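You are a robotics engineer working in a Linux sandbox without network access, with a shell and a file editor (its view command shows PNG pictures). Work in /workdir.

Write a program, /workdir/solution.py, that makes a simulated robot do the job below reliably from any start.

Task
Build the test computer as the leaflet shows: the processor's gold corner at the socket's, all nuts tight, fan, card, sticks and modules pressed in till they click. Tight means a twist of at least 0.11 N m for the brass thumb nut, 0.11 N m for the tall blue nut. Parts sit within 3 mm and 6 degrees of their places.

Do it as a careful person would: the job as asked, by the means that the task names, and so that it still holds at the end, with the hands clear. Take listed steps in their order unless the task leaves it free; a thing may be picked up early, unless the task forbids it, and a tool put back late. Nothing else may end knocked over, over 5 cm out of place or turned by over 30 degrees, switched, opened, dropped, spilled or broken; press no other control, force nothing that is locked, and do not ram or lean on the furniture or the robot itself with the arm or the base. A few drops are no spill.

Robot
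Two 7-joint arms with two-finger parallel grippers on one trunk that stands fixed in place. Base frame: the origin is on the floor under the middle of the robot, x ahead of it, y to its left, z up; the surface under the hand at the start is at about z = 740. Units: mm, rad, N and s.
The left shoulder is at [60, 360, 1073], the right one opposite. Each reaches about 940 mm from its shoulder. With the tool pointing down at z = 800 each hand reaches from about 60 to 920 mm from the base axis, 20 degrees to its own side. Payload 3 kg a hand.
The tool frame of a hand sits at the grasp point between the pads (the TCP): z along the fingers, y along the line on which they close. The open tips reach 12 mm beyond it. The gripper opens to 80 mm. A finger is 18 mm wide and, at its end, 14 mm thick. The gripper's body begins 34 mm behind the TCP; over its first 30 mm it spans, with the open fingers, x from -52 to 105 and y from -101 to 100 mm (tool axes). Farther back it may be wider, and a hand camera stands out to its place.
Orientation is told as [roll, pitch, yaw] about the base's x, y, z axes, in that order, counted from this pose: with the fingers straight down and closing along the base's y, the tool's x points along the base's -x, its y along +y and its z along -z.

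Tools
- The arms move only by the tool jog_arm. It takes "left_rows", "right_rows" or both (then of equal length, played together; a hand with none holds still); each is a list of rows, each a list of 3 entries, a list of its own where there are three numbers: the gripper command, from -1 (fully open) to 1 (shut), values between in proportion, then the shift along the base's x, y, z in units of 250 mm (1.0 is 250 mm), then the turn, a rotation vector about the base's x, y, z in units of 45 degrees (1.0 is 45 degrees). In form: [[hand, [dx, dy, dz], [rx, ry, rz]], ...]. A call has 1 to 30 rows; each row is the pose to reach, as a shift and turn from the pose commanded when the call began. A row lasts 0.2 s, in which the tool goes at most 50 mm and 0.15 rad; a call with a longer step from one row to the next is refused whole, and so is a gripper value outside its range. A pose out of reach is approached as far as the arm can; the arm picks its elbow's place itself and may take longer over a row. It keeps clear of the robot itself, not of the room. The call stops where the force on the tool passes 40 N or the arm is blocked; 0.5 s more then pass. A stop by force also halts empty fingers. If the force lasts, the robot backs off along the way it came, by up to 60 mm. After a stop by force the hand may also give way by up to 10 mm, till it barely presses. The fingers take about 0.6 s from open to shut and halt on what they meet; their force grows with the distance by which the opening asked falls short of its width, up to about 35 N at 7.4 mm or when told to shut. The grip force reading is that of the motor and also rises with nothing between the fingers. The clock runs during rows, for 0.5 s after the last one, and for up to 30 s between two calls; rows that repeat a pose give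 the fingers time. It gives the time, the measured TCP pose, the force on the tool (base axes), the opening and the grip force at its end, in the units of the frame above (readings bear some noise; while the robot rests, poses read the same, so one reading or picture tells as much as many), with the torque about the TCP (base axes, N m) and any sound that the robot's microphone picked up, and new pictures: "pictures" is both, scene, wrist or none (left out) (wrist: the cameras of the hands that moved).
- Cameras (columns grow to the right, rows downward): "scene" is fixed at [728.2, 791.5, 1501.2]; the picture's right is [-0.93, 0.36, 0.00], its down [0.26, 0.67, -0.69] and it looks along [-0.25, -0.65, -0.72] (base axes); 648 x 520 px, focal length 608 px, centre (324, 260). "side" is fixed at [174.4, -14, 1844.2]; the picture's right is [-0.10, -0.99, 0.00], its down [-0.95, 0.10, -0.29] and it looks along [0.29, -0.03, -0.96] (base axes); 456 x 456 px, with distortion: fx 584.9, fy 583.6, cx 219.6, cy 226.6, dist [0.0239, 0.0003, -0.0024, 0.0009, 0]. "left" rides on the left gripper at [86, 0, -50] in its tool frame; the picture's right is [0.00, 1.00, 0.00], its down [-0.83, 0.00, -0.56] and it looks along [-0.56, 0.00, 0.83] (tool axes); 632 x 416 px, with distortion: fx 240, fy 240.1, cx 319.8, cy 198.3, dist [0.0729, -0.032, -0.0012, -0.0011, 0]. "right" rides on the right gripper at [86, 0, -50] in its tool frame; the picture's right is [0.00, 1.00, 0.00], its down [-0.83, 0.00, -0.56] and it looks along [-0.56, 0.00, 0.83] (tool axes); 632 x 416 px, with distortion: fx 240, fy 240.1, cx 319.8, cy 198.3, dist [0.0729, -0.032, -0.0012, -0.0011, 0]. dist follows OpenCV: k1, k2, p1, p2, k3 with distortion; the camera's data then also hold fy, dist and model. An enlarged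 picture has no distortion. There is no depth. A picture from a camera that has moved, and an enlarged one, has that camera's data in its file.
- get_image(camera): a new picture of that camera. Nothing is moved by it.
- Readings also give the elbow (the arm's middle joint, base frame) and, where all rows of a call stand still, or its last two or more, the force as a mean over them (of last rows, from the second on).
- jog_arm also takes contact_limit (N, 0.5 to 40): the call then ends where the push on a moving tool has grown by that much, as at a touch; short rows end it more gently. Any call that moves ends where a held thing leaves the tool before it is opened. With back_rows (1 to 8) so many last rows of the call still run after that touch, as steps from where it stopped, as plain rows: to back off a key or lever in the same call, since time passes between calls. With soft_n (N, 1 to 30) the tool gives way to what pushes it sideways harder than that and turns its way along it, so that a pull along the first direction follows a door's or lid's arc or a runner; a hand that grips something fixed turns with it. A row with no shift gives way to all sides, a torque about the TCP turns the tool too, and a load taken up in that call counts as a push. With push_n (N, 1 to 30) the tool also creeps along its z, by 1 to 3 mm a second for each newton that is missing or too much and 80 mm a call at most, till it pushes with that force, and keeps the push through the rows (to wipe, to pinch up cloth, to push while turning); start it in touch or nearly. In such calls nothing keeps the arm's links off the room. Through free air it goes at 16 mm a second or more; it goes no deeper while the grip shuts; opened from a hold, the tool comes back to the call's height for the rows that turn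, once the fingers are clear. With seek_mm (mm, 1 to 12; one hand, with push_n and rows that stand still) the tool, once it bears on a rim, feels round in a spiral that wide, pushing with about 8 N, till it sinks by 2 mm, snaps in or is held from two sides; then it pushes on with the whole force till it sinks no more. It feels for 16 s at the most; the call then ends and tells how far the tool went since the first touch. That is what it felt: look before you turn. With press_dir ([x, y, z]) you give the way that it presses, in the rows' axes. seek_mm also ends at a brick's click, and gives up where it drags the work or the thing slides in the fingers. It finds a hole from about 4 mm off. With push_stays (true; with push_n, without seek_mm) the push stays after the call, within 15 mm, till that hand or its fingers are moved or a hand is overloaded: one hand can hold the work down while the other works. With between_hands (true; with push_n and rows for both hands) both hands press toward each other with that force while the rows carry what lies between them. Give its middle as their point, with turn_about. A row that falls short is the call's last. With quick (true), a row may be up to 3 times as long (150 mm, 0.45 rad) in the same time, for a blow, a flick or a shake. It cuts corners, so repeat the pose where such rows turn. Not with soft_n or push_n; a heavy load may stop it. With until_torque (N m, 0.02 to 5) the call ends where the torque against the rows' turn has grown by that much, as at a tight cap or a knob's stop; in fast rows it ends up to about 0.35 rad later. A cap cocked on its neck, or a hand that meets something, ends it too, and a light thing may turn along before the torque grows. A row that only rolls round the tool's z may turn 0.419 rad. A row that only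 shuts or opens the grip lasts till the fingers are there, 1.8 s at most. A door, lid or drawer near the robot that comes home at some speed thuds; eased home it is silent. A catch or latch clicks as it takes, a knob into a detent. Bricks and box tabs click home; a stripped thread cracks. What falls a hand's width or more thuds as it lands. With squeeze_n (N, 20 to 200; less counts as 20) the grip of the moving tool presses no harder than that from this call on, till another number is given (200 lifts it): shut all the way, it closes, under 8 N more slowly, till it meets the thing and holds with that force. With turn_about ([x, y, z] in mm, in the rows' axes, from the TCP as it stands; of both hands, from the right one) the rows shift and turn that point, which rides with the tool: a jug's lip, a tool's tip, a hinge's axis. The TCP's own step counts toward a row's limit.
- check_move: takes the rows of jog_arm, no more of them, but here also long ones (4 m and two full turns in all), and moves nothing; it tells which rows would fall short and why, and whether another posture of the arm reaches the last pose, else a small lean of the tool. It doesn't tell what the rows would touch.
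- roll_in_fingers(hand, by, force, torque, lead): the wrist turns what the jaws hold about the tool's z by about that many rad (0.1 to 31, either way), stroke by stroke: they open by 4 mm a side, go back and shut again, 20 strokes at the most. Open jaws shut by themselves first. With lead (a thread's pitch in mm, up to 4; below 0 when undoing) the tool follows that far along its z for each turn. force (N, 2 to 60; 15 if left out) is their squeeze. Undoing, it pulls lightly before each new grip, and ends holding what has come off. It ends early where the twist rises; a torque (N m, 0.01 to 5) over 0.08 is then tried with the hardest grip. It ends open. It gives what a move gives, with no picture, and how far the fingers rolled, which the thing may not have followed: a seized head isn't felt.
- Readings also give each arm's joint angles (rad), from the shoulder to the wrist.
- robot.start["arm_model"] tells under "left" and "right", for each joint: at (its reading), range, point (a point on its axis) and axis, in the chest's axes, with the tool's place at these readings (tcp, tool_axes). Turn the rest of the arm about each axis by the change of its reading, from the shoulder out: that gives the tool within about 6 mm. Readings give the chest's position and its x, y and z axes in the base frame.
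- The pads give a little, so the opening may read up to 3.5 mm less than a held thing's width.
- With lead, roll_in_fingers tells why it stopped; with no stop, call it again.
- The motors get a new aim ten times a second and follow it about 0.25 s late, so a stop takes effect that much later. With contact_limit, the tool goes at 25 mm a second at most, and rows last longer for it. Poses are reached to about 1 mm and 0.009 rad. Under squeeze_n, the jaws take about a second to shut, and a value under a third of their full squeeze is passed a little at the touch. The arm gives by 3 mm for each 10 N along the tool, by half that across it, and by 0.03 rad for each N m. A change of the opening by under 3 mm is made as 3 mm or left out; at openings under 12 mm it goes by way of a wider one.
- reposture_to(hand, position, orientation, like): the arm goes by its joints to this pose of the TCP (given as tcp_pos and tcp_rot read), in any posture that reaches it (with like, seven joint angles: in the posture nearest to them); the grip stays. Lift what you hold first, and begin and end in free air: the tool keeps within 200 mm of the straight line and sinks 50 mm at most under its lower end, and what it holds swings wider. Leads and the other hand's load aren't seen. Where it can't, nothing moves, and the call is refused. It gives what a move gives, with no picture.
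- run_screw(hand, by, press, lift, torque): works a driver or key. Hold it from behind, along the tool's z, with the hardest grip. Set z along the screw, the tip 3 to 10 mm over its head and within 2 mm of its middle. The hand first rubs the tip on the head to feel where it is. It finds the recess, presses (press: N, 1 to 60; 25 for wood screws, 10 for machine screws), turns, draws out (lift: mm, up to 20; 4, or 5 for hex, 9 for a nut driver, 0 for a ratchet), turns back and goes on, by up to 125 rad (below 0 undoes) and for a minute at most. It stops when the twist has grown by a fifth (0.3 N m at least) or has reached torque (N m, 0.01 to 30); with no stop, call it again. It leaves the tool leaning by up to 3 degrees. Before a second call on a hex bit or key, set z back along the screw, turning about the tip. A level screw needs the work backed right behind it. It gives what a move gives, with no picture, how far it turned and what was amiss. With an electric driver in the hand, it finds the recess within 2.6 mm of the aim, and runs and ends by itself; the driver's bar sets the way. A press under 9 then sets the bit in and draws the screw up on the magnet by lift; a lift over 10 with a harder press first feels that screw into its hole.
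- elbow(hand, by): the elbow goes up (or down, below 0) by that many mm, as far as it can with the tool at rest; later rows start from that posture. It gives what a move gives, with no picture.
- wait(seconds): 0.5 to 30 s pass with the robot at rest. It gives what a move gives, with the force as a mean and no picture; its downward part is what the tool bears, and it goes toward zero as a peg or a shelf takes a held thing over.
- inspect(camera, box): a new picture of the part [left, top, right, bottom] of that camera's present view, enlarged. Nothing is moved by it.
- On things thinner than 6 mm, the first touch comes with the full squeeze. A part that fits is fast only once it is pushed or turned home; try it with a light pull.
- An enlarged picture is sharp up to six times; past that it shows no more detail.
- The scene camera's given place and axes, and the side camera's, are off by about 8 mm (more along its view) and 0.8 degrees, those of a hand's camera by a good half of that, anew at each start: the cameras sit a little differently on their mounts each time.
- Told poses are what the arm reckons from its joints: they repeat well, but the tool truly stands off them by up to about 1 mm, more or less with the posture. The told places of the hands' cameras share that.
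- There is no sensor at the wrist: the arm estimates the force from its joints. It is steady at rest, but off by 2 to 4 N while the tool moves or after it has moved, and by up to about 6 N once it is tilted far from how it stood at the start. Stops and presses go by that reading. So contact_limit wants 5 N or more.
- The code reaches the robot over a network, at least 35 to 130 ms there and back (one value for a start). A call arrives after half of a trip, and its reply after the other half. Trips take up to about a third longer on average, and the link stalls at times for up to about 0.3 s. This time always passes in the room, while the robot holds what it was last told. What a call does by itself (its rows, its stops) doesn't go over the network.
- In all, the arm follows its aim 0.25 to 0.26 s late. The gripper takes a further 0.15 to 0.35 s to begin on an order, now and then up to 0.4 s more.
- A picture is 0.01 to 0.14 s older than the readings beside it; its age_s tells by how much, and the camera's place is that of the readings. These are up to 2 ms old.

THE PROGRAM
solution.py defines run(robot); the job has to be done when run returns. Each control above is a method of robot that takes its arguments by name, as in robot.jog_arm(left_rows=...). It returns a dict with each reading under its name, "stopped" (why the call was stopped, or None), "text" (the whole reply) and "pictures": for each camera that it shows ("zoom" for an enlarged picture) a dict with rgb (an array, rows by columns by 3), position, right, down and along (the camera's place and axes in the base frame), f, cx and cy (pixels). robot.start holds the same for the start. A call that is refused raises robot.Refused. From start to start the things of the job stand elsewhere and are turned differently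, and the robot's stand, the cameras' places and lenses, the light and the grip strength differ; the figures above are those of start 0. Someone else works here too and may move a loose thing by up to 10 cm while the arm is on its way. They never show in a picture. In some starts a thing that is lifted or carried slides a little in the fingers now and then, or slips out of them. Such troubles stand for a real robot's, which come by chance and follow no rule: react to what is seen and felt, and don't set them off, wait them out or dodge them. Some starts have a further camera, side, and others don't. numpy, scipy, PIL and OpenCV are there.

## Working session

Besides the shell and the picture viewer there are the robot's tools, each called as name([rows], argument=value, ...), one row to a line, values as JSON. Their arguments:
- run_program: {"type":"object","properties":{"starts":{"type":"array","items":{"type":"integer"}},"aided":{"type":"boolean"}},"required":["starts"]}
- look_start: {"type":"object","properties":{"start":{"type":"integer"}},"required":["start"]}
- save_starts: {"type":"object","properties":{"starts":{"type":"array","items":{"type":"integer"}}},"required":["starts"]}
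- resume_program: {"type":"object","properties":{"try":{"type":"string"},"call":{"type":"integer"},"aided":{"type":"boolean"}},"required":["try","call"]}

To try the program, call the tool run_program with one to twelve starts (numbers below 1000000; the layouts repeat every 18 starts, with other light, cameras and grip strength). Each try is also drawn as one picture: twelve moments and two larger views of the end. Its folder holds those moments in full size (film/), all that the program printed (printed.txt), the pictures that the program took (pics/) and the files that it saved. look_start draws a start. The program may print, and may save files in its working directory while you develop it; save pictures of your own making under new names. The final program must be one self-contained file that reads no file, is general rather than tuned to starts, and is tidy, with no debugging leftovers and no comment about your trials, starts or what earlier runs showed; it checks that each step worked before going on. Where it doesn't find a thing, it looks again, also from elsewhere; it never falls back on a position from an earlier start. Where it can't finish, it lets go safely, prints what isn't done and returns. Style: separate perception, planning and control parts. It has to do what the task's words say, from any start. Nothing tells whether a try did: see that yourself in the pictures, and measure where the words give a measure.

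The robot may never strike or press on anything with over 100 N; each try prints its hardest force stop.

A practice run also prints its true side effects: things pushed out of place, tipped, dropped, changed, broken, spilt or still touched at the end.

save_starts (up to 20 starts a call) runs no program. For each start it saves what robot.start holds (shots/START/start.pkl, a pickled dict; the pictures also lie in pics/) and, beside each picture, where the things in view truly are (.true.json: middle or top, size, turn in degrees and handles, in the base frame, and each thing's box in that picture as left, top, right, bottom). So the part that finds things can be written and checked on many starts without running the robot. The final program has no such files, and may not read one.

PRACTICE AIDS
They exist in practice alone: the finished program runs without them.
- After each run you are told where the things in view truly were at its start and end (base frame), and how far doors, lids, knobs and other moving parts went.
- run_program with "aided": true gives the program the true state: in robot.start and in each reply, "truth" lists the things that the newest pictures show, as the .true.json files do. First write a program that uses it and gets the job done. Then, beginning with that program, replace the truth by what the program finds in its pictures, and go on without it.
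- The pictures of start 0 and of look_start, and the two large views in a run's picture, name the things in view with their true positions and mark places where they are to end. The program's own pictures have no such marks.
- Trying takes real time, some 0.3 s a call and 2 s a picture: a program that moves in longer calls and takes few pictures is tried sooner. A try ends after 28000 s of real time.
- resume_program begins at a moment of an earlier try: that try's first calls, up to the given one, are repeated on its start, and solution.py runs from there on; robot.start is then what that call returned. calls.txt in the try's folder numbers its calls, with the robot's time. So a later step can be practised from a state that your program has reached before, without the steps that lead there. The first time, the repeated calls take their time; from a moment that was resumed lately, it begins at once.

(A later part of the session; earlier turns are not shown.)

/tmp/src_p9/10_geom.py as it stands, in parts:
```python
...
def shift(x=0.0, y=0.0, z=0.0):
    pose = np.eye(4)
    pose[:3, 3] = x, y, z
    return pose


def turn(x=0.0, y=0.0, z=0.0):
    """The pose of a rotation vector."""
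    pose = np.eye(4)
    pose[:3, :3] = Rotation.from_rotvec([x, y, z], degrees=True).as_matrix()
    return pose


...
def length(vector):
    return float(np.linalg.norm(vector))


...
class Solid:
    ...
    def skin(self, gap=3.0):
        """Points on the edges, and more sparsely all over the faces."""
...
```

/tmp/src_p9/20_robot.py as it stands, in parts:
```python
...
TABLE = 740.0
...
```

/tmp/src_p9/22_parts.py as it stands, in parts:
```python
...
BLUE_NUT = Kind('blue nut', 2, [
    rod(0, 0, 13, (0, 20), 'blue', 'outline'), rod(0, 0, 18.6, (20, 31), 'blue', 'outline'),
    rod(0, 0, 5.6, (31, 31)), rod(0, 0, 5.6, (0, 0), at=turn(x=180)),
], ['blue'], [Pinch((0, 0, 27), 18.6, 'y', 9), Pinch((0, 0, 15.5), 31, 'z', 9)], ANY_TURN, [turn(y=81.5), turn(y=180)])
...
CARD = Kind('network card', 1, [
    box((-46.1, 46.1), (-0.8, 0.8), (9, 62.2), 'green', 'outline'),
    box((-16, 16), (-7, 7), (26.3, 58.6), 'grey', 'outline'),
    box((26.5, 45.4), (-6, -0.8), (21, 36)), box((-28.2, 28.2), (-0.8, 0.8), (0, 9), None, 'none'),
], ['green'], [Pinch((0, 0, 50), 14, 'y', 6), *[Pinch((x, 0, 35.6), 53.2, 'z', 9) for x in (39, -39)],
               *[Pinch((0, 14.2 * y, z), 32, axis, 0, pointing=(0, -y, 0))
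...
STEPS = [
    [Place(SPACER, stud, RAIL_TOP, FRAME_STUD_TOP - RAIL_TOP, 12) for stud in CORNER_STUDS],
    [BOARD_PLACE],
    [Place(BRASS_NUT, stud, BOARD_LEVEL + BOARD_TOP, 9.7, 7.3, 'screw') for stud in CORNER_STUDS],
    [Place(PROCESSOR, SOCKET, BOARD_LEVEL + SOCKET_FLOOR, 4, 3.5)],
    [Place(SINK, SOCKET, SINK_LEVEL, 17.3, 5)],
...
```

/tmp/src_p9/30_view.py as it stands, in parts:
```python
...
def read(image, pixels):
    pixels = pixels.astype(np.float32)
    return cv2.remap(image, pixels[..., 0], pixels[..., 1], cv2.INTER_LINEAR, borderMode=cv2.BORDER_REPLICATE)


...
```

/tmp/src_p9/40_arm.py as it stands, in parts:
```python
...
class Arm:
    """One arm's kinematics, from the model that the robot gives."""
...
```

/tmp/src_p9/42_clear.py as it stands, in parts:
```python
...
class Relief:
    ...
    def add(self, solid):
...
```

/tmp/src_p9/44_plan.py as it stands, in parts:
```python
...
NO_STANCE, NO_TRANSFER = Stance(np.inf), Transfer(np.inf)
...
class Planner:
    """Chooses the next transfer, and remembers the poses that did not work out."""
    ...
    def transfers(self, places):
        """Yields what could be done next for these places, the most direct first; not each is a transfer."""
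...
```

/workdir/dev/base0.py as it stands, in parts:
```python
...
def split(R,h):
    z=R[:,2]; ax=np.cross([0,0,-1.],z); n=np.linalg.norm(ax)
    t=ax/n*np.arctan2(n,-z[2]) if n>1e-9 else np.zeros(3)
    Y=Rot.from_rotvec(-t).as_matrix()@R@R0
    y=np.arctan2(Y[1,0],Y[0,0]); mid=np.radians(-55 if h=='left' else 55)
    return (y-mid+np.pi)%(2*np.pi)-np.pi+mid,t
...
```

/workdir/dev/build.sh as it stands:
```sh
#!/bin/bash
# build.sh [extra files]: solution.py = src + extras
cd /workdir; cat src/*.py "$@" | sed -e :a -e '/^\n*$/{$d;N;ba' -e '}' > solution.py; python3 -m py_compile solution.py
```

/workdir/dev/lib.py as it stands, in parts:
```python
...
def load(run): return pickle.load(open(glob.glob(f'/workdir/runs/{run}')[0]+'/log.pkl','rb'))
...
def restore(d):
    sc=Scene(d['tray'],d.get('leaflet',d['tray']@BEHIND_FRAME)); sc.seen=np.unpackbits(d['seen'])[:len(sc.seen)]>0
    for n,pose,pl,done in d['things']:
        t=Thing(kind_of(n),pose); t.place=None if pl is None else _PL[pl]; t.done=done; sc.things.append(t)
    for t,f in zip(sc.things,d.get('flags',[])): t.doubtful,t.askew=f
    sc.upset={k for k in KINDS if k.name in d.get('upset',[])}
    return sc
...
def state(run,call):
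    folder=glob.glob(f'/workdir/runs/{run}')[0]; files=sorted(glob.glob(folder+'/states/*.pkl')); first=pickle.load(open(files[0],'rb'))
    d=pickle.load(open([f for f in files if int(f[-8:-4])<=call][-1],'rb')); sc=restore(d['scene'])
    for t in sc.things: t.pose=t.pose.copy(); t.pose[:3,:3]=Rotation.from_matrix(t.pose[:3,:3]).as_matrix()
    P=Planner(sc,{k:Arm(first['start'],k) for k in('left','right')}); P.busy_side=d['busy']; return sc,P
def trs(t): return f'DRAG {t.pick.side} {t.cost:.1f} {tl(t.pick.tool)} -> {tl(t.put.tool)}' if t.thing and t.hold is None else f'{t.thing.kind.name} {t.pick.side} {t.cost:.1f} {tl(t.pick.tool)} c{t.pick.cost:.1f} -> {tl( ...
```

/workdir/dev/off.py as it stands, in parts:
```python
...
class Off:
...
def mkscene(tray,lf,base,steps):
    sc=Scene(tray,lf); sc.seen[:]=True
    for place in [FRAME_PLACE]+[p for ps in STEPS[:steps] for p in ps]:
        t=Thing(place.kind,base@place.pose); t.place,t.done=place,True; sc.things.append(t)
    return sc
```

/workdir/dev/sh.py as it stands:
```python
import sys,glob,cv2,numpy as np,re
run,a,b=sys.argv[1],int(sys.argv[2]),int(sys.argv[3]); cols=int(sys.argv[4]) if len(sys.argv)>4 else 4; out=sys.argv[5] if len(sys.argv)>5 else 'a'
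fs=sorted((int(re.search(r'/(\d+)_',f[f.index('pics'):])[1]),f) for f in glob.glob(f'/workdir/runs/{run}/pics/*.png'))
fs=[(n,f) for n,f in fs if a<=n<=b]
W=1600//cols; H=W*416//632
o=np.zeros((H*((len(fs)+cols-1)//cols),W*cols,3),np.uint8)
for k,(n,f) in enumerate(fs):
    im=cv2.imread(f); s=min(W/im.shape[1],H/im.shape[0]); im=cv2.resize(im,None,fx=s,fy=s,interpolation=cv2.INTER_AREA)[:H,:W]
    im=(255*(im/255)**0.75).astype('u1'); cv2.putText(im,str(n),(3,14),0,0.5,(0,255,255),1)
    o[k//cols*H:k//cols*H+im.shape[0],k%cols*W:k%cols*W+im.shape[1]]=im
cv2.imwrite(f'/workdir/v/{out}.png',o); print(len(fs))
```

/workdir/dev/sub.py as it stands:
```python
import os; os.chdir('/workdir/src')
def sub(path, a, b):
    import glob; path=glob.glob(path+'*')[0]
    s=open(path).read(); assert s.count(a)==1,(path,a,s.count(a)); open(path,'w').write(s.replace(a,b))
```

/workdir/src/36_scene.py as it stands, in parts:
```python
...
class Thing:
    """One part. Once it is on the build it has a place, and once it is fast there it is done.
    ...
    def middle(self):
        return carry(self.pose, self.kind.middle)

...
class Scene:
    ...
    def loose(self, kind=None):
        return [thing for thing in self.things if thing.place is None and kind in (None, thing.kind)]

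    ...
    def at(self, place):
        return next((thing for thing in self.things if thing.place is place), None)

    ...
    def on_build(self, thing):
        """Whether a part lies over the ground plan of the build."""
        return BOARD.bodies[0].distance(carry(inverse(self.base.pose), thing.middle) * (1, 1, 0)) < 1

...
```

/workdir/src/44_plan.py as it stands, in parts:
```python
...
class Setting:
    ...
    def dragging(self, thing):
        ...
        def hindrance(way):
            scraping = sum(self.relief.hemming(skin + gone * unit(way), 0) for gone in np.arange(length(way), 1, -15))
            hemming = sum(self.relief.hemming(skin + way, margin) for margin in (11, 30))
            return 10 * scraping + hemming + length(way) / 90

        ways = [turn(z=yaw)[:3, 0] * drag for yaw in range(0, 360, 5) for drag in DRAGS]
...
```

```bash
cd /workdir; cat > /tmp/e4.py <<'E'
exec(open('/workdir/dev/sub.py').read())
sub('44','''            return 10 * scraping + hemming + length(way) / 90
''','''            toppling = max(0.0, np.ptp(skin[:, 2]) - 25) / 2
            return 10 * scraping + hemming + toppling + length(way) / 90
''')
E
python3 /tmp/e4.py; cat > dev/t37.py <<'E'
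exec(open('/workdir/dev/off.py').read())
cv2.setNumThreads(1)
o=Off('050_start276'); sc=mkscene(*pickle.load(open('/tmp/s276.pkl','rb')),8)
T=shift(620.14,-245.78,766.27)@turn(-15.39,-39.68,5.92); th=Thing(CARD,T)
P=Planner(sc,{k:Arm(o.start,k) for k in('left','right')}); sc.things.append(th); th.askew=True
for q in (T,T@turn(z=180)):
    th.pose=q; t=time.time()
    for tr in P.transfers(STEPS[8]):
        print(trs(tr),tr.hold and tr.hold.pinch.width,round(time.time()-t))
        if tr.thing: break
o=Off('050_start272'); sc=mkscene(*pickle.load(open('/tmp/s272.pkl','rb')),5)
th=Thing(BLUE_NUT,pickle.load(open('/tmp/n272.pkl','rb'))[0]); th.askew=True
sc.things+=[Thing(BLUE_NUT,shift(499,-122,TABLE)@BLUE_NUT.rests[1]),th]
P=Planner(sc,{k:Arm(o.start,k) for k in('left','right')}); t=time.time()
for tr in P.transfers(STEPS[5]):
    print(trs(tr),round(time.time()-t))
    if tr.thing: break
E
python3 dev/t37.py; grep -n "on_build" src/*.py; grep -n "distance(" src/*.py | grep "(1, 1, 0)"; grep -h -B12 -A2 "askew v.* yellow" runs/041_start24[5789]/log.txt | grep -E "id v|TROUBLE|==|resolve|seated" | cut -c1-150 | head -20
```

```text
none None 0
none None 1
network card right 48.5 (577,-241,785 y-160 p15) c7.1 -> (414,45,773 y-240 p-11) c1.9 ASIDE ROUGH [-20.1  -0.4  42.5] 26 4
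none None 0
none None 1
network card right 52.7 (609,-231,804 y70 p-30) c3.2 -> (451,107,772 y0 p27) c1.6 ASIDE ROUGH [-17.4  -3.6  37.7] 71 4
none 10
blue nut left 13.1 (630,4,841 y-62 p30) c1.0 -> (497,149,768 y-180 p-16) c2.3 ASIDE ROUGH [13.8 -6.4 27.5] 12
src/36_scene.py:91:    def on_build(self, thing):
src/44_plan.py:512:        for on_build in (True, False):
src/44_plan.py:513:            things = [thing for thing in self.scene.loose(place.kind) if self.scene.on_build(thing) == on_build]
src/60_job.py:80:        elif seated and not (empty and any(map(self.scene.on_build, self.scene.loose(kind)))):
src/36_scene.py:93:        return BOARD.bodies[0].distance(carry(inverse(self.base.pose), thing.middle) * (1, 1, 0)) < 1
src/44_plan.py:208:                    and BOARD.bodies[0].distance(carry(inverse(pose), others) * (1, 1, 0)).min() > 14):
[694] seated v205 purple module 0.81 [-0.5 1.3 -1.2 1.5 0.1 0.6]
[694] == yellow module 1 sim 1319 real 2064 cpu 123
[703] resolve yellow module True ASKEW [ 580. -373.9 750.2] tilt 100 true []
[703] == yellow module 1 sim 1334 real 2084 cpu 132
[731] seated v212 purple module 0.85 [ 0.4 0.5 -0. 0.7 -0.4 -0.1]
[731] == yellow module 1 sim 1472 real 2375 cpu 190
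[740] resolve yellow module True ASKEW [ 620.4 -428.3 749.3] tilt 97 true []
[740] == yellow module 1 sim 1487 real 2393 cpu 200
[670] seated v202 purple module 0.81 [ 0.2 0.2 -0.1 0.3 -0.4 -0.1]
[670] == yellow module 1 sim 1417 real 2173 cpu 150
[679] resolve yellow module True ASKEW [ 715.8 -440.7 748.5] tilt 90 true []
[679] == yellow module 1 sim 1433 real 2193 cpu 159
[713] seated v209 purple module 0.83 [-0.4 0.5 0.1 0.4 0.2 0.1]
[713] == yellow module 1 sim 1372 real 2184 cpu 103
[722] resolve yellow module True ASKEW [ 673.5 -434.2 749.5] tilt 85 true []
[722] == yellow module 1 sim 1388 real 2204 cpu 112
```

```bash
cd /workdir; cat dev/ends.py | head -30; python3 dev/ends.py 050; head -30 dev/s1.py
```

```text
import sys,glob,cv2,numpy as np
rows=[]
for d in sorted(glob.glob(f'/workdir/runs/{sys.argv[1]}_*')):
    f=sorted(glob.glob(d+'/film/*.png'))[-1]; im=cv2.imread(f)
    hsv=cv2.cvtColor(im,cv2.COLOR_BGR2HSV); m=((hsv[...,0]>105)&(hsv[...,0]<120)&(hsv[...,1]>130)&(hsv[...,2]>60)).astype('f4')
    y,x=np.unravel_index(cv2.GaussianBlur(m,(0,0),25).argmax(),m.shape); x=np.clip(x,90,im.shape[1]-90); y=np.clip(y,80,im.shape[0]-80)
    c=cv2.resize(im[y-80:y+80,x-90:x+90],None,fx=2.1,fy=2.1,interpolation=cv2.INTER_CUBIC); cv2.putText(c,d[-3:],(3,16),0,0.6,(0,255,255),2); rows.append(c)
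while len(rows)%4: rows.append(rows[0]*0)
cv2.imwrite('/workdir/v/a.png',np.vstack([np.hstack(rows[i:i+4]) for i in range(0,len(rows),4)]))
exec(open('/workdir/dev/lib.py').read())
items=[a.split(':') for a in sys.argv[2:]]
ims=[];lab=[]
for r,n in items:
    v=getview(r,int(n)); ims.append(cv2.resize(show(v),None,fx=0.66,fy=0.66,interpolation=cv2.INTER_AREA)); lab.append(f'{r[-3:]} v{n}')
sheet(ims,int(sys.argv[1]),labels=lab)
```

View /workdir/v/a.png

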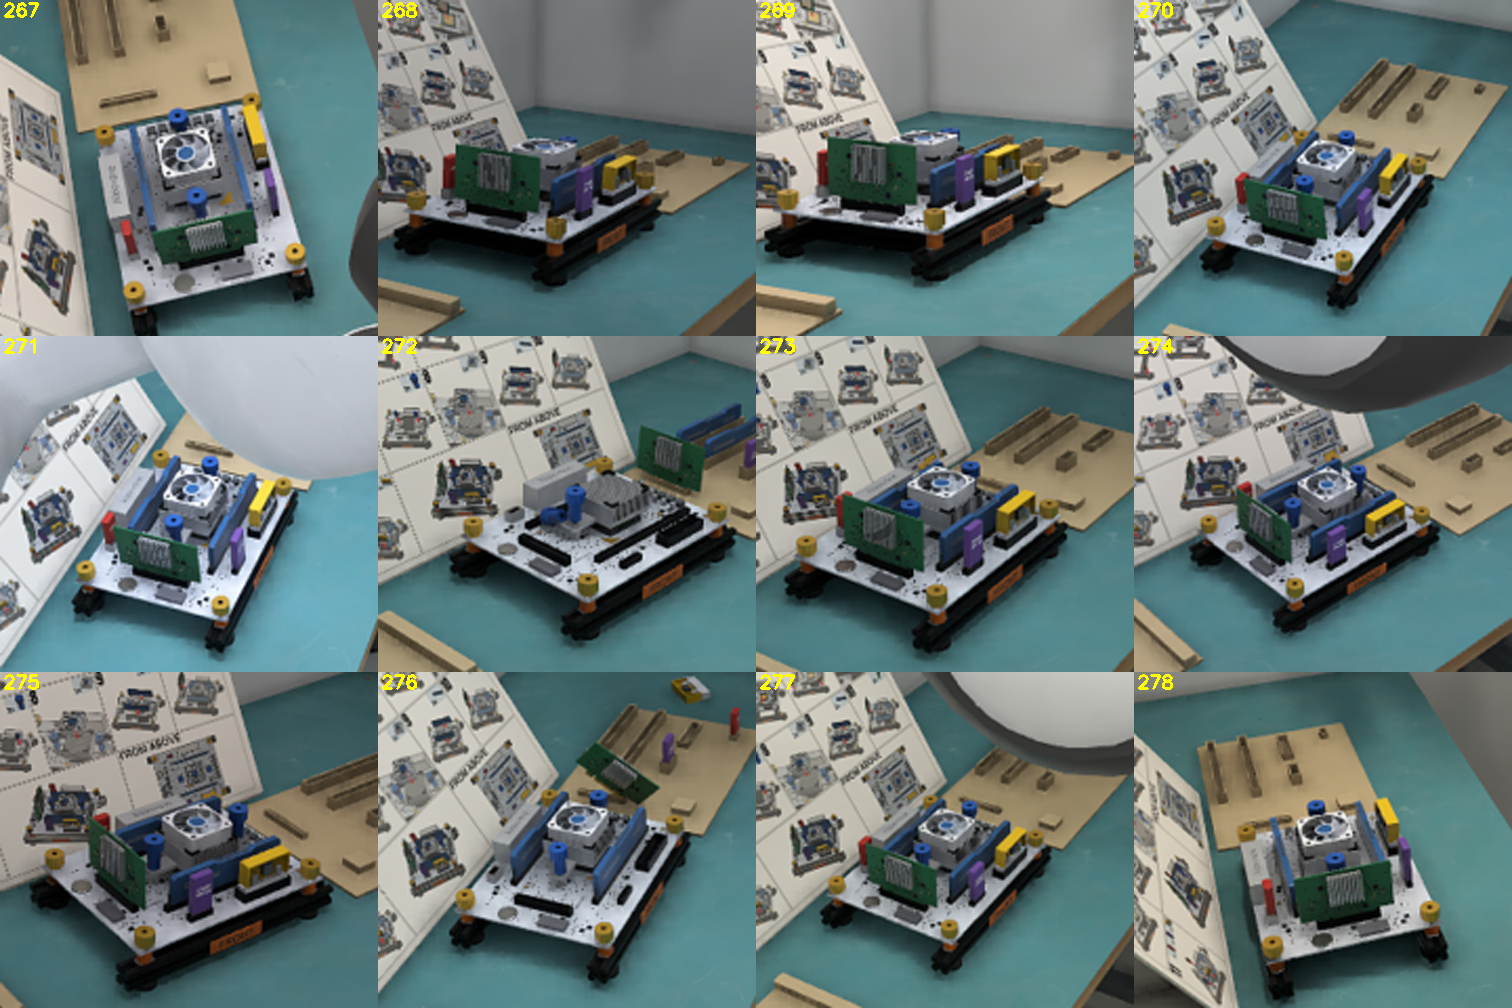

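```bash
cd /workdir; cat > dev/t38.py <<'E'
exec(open('/workdir/dev/lib.py').read())
cv2.setNumThreads(1)
n=0
for d in sorted(glob.glob('/workdir/runs/04[17]_*')+glob.glob('/workdir/runs/038_*'))[int(sys.argv[1])::2]:
    seen=set()
    for f in sorted(glob.glob(d+'/states/*.pkl')):
        s=pickle.load(open(f,'rb')); sc=restore(s['scene'])
        places=next(([p for p in ps if not(sc.at(p) and sc.at(p).done)] for ps in STEPS if any(not(sc.at(p) and sc.at(p).done) for p in ps)),None)
        if not places or s.get('leads') or any(map(sc.at,places)): continue
        k=places[0].kind; st=[t for t in sc.loose(k) if sc.on_build(t)]
        if st and len(st)<len(sc.loose(k)) and k not in seen and not any(t.doubtful for t in sc.loose(k)):
            seen.add(k); sc,P=state(d.split('/')[-1],int(f[-8:-4])); t=time.time()
            print(d[-12:],f[-8:-4],[x.middle.round() for x in st],trs(next((x for x in P.transfers(places) if x.thing),NO_TRANSFER)),round(time.time()-t))
E
timeout 500 python3 dev/t38.py 0 > /tmp/o0 & timeout 500 python3 dev/t38.py 1 > /tmp/o1; wait; cat /tmp/o0 /tmp/o1 | cut -c1-220
```

```text
038_start232 0085 [array([613., 134., 747.])] spacer left 6.9 (613,134,757 y0 p0) c2.5 -> (650,-66,795 y-0 p0) c2.5 PLACE [ 0.   0.  16.7] 8
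047_start266 1024 [array([778., -45., 803.])] memory stick right 4.2 (778,-97,814 y-269 p-4) c1.0 -> (772,-94,817 y90 p-4) c2.1 PLACE [  0. -52.  28.] 1
```

```bash
cd /workdir; echo '{}' > dev/cfg.json; dev/build.sh; python3 dev/lint.py; cp solution.py dev/solution_053.py; rm -rf /tmp/src_p10; cp -r src /tmp/src_p10; diff dev/solution_050.py solution.py | grep -c '^[<>]'; tail -5 solution.py
```

```text
UNUSED def run 3012
UNUSED arg edges_from eye
SIGNATURE .update 2057
32
            undone = job.open_places(undone)
            job.finish()
    except Trouble as trouble:
        print(f'Stopped: {trouble}.')
    print('Not done: ' + ', '.join(place.kind.name for place in undone) if undone else 'The computer is built.')
```

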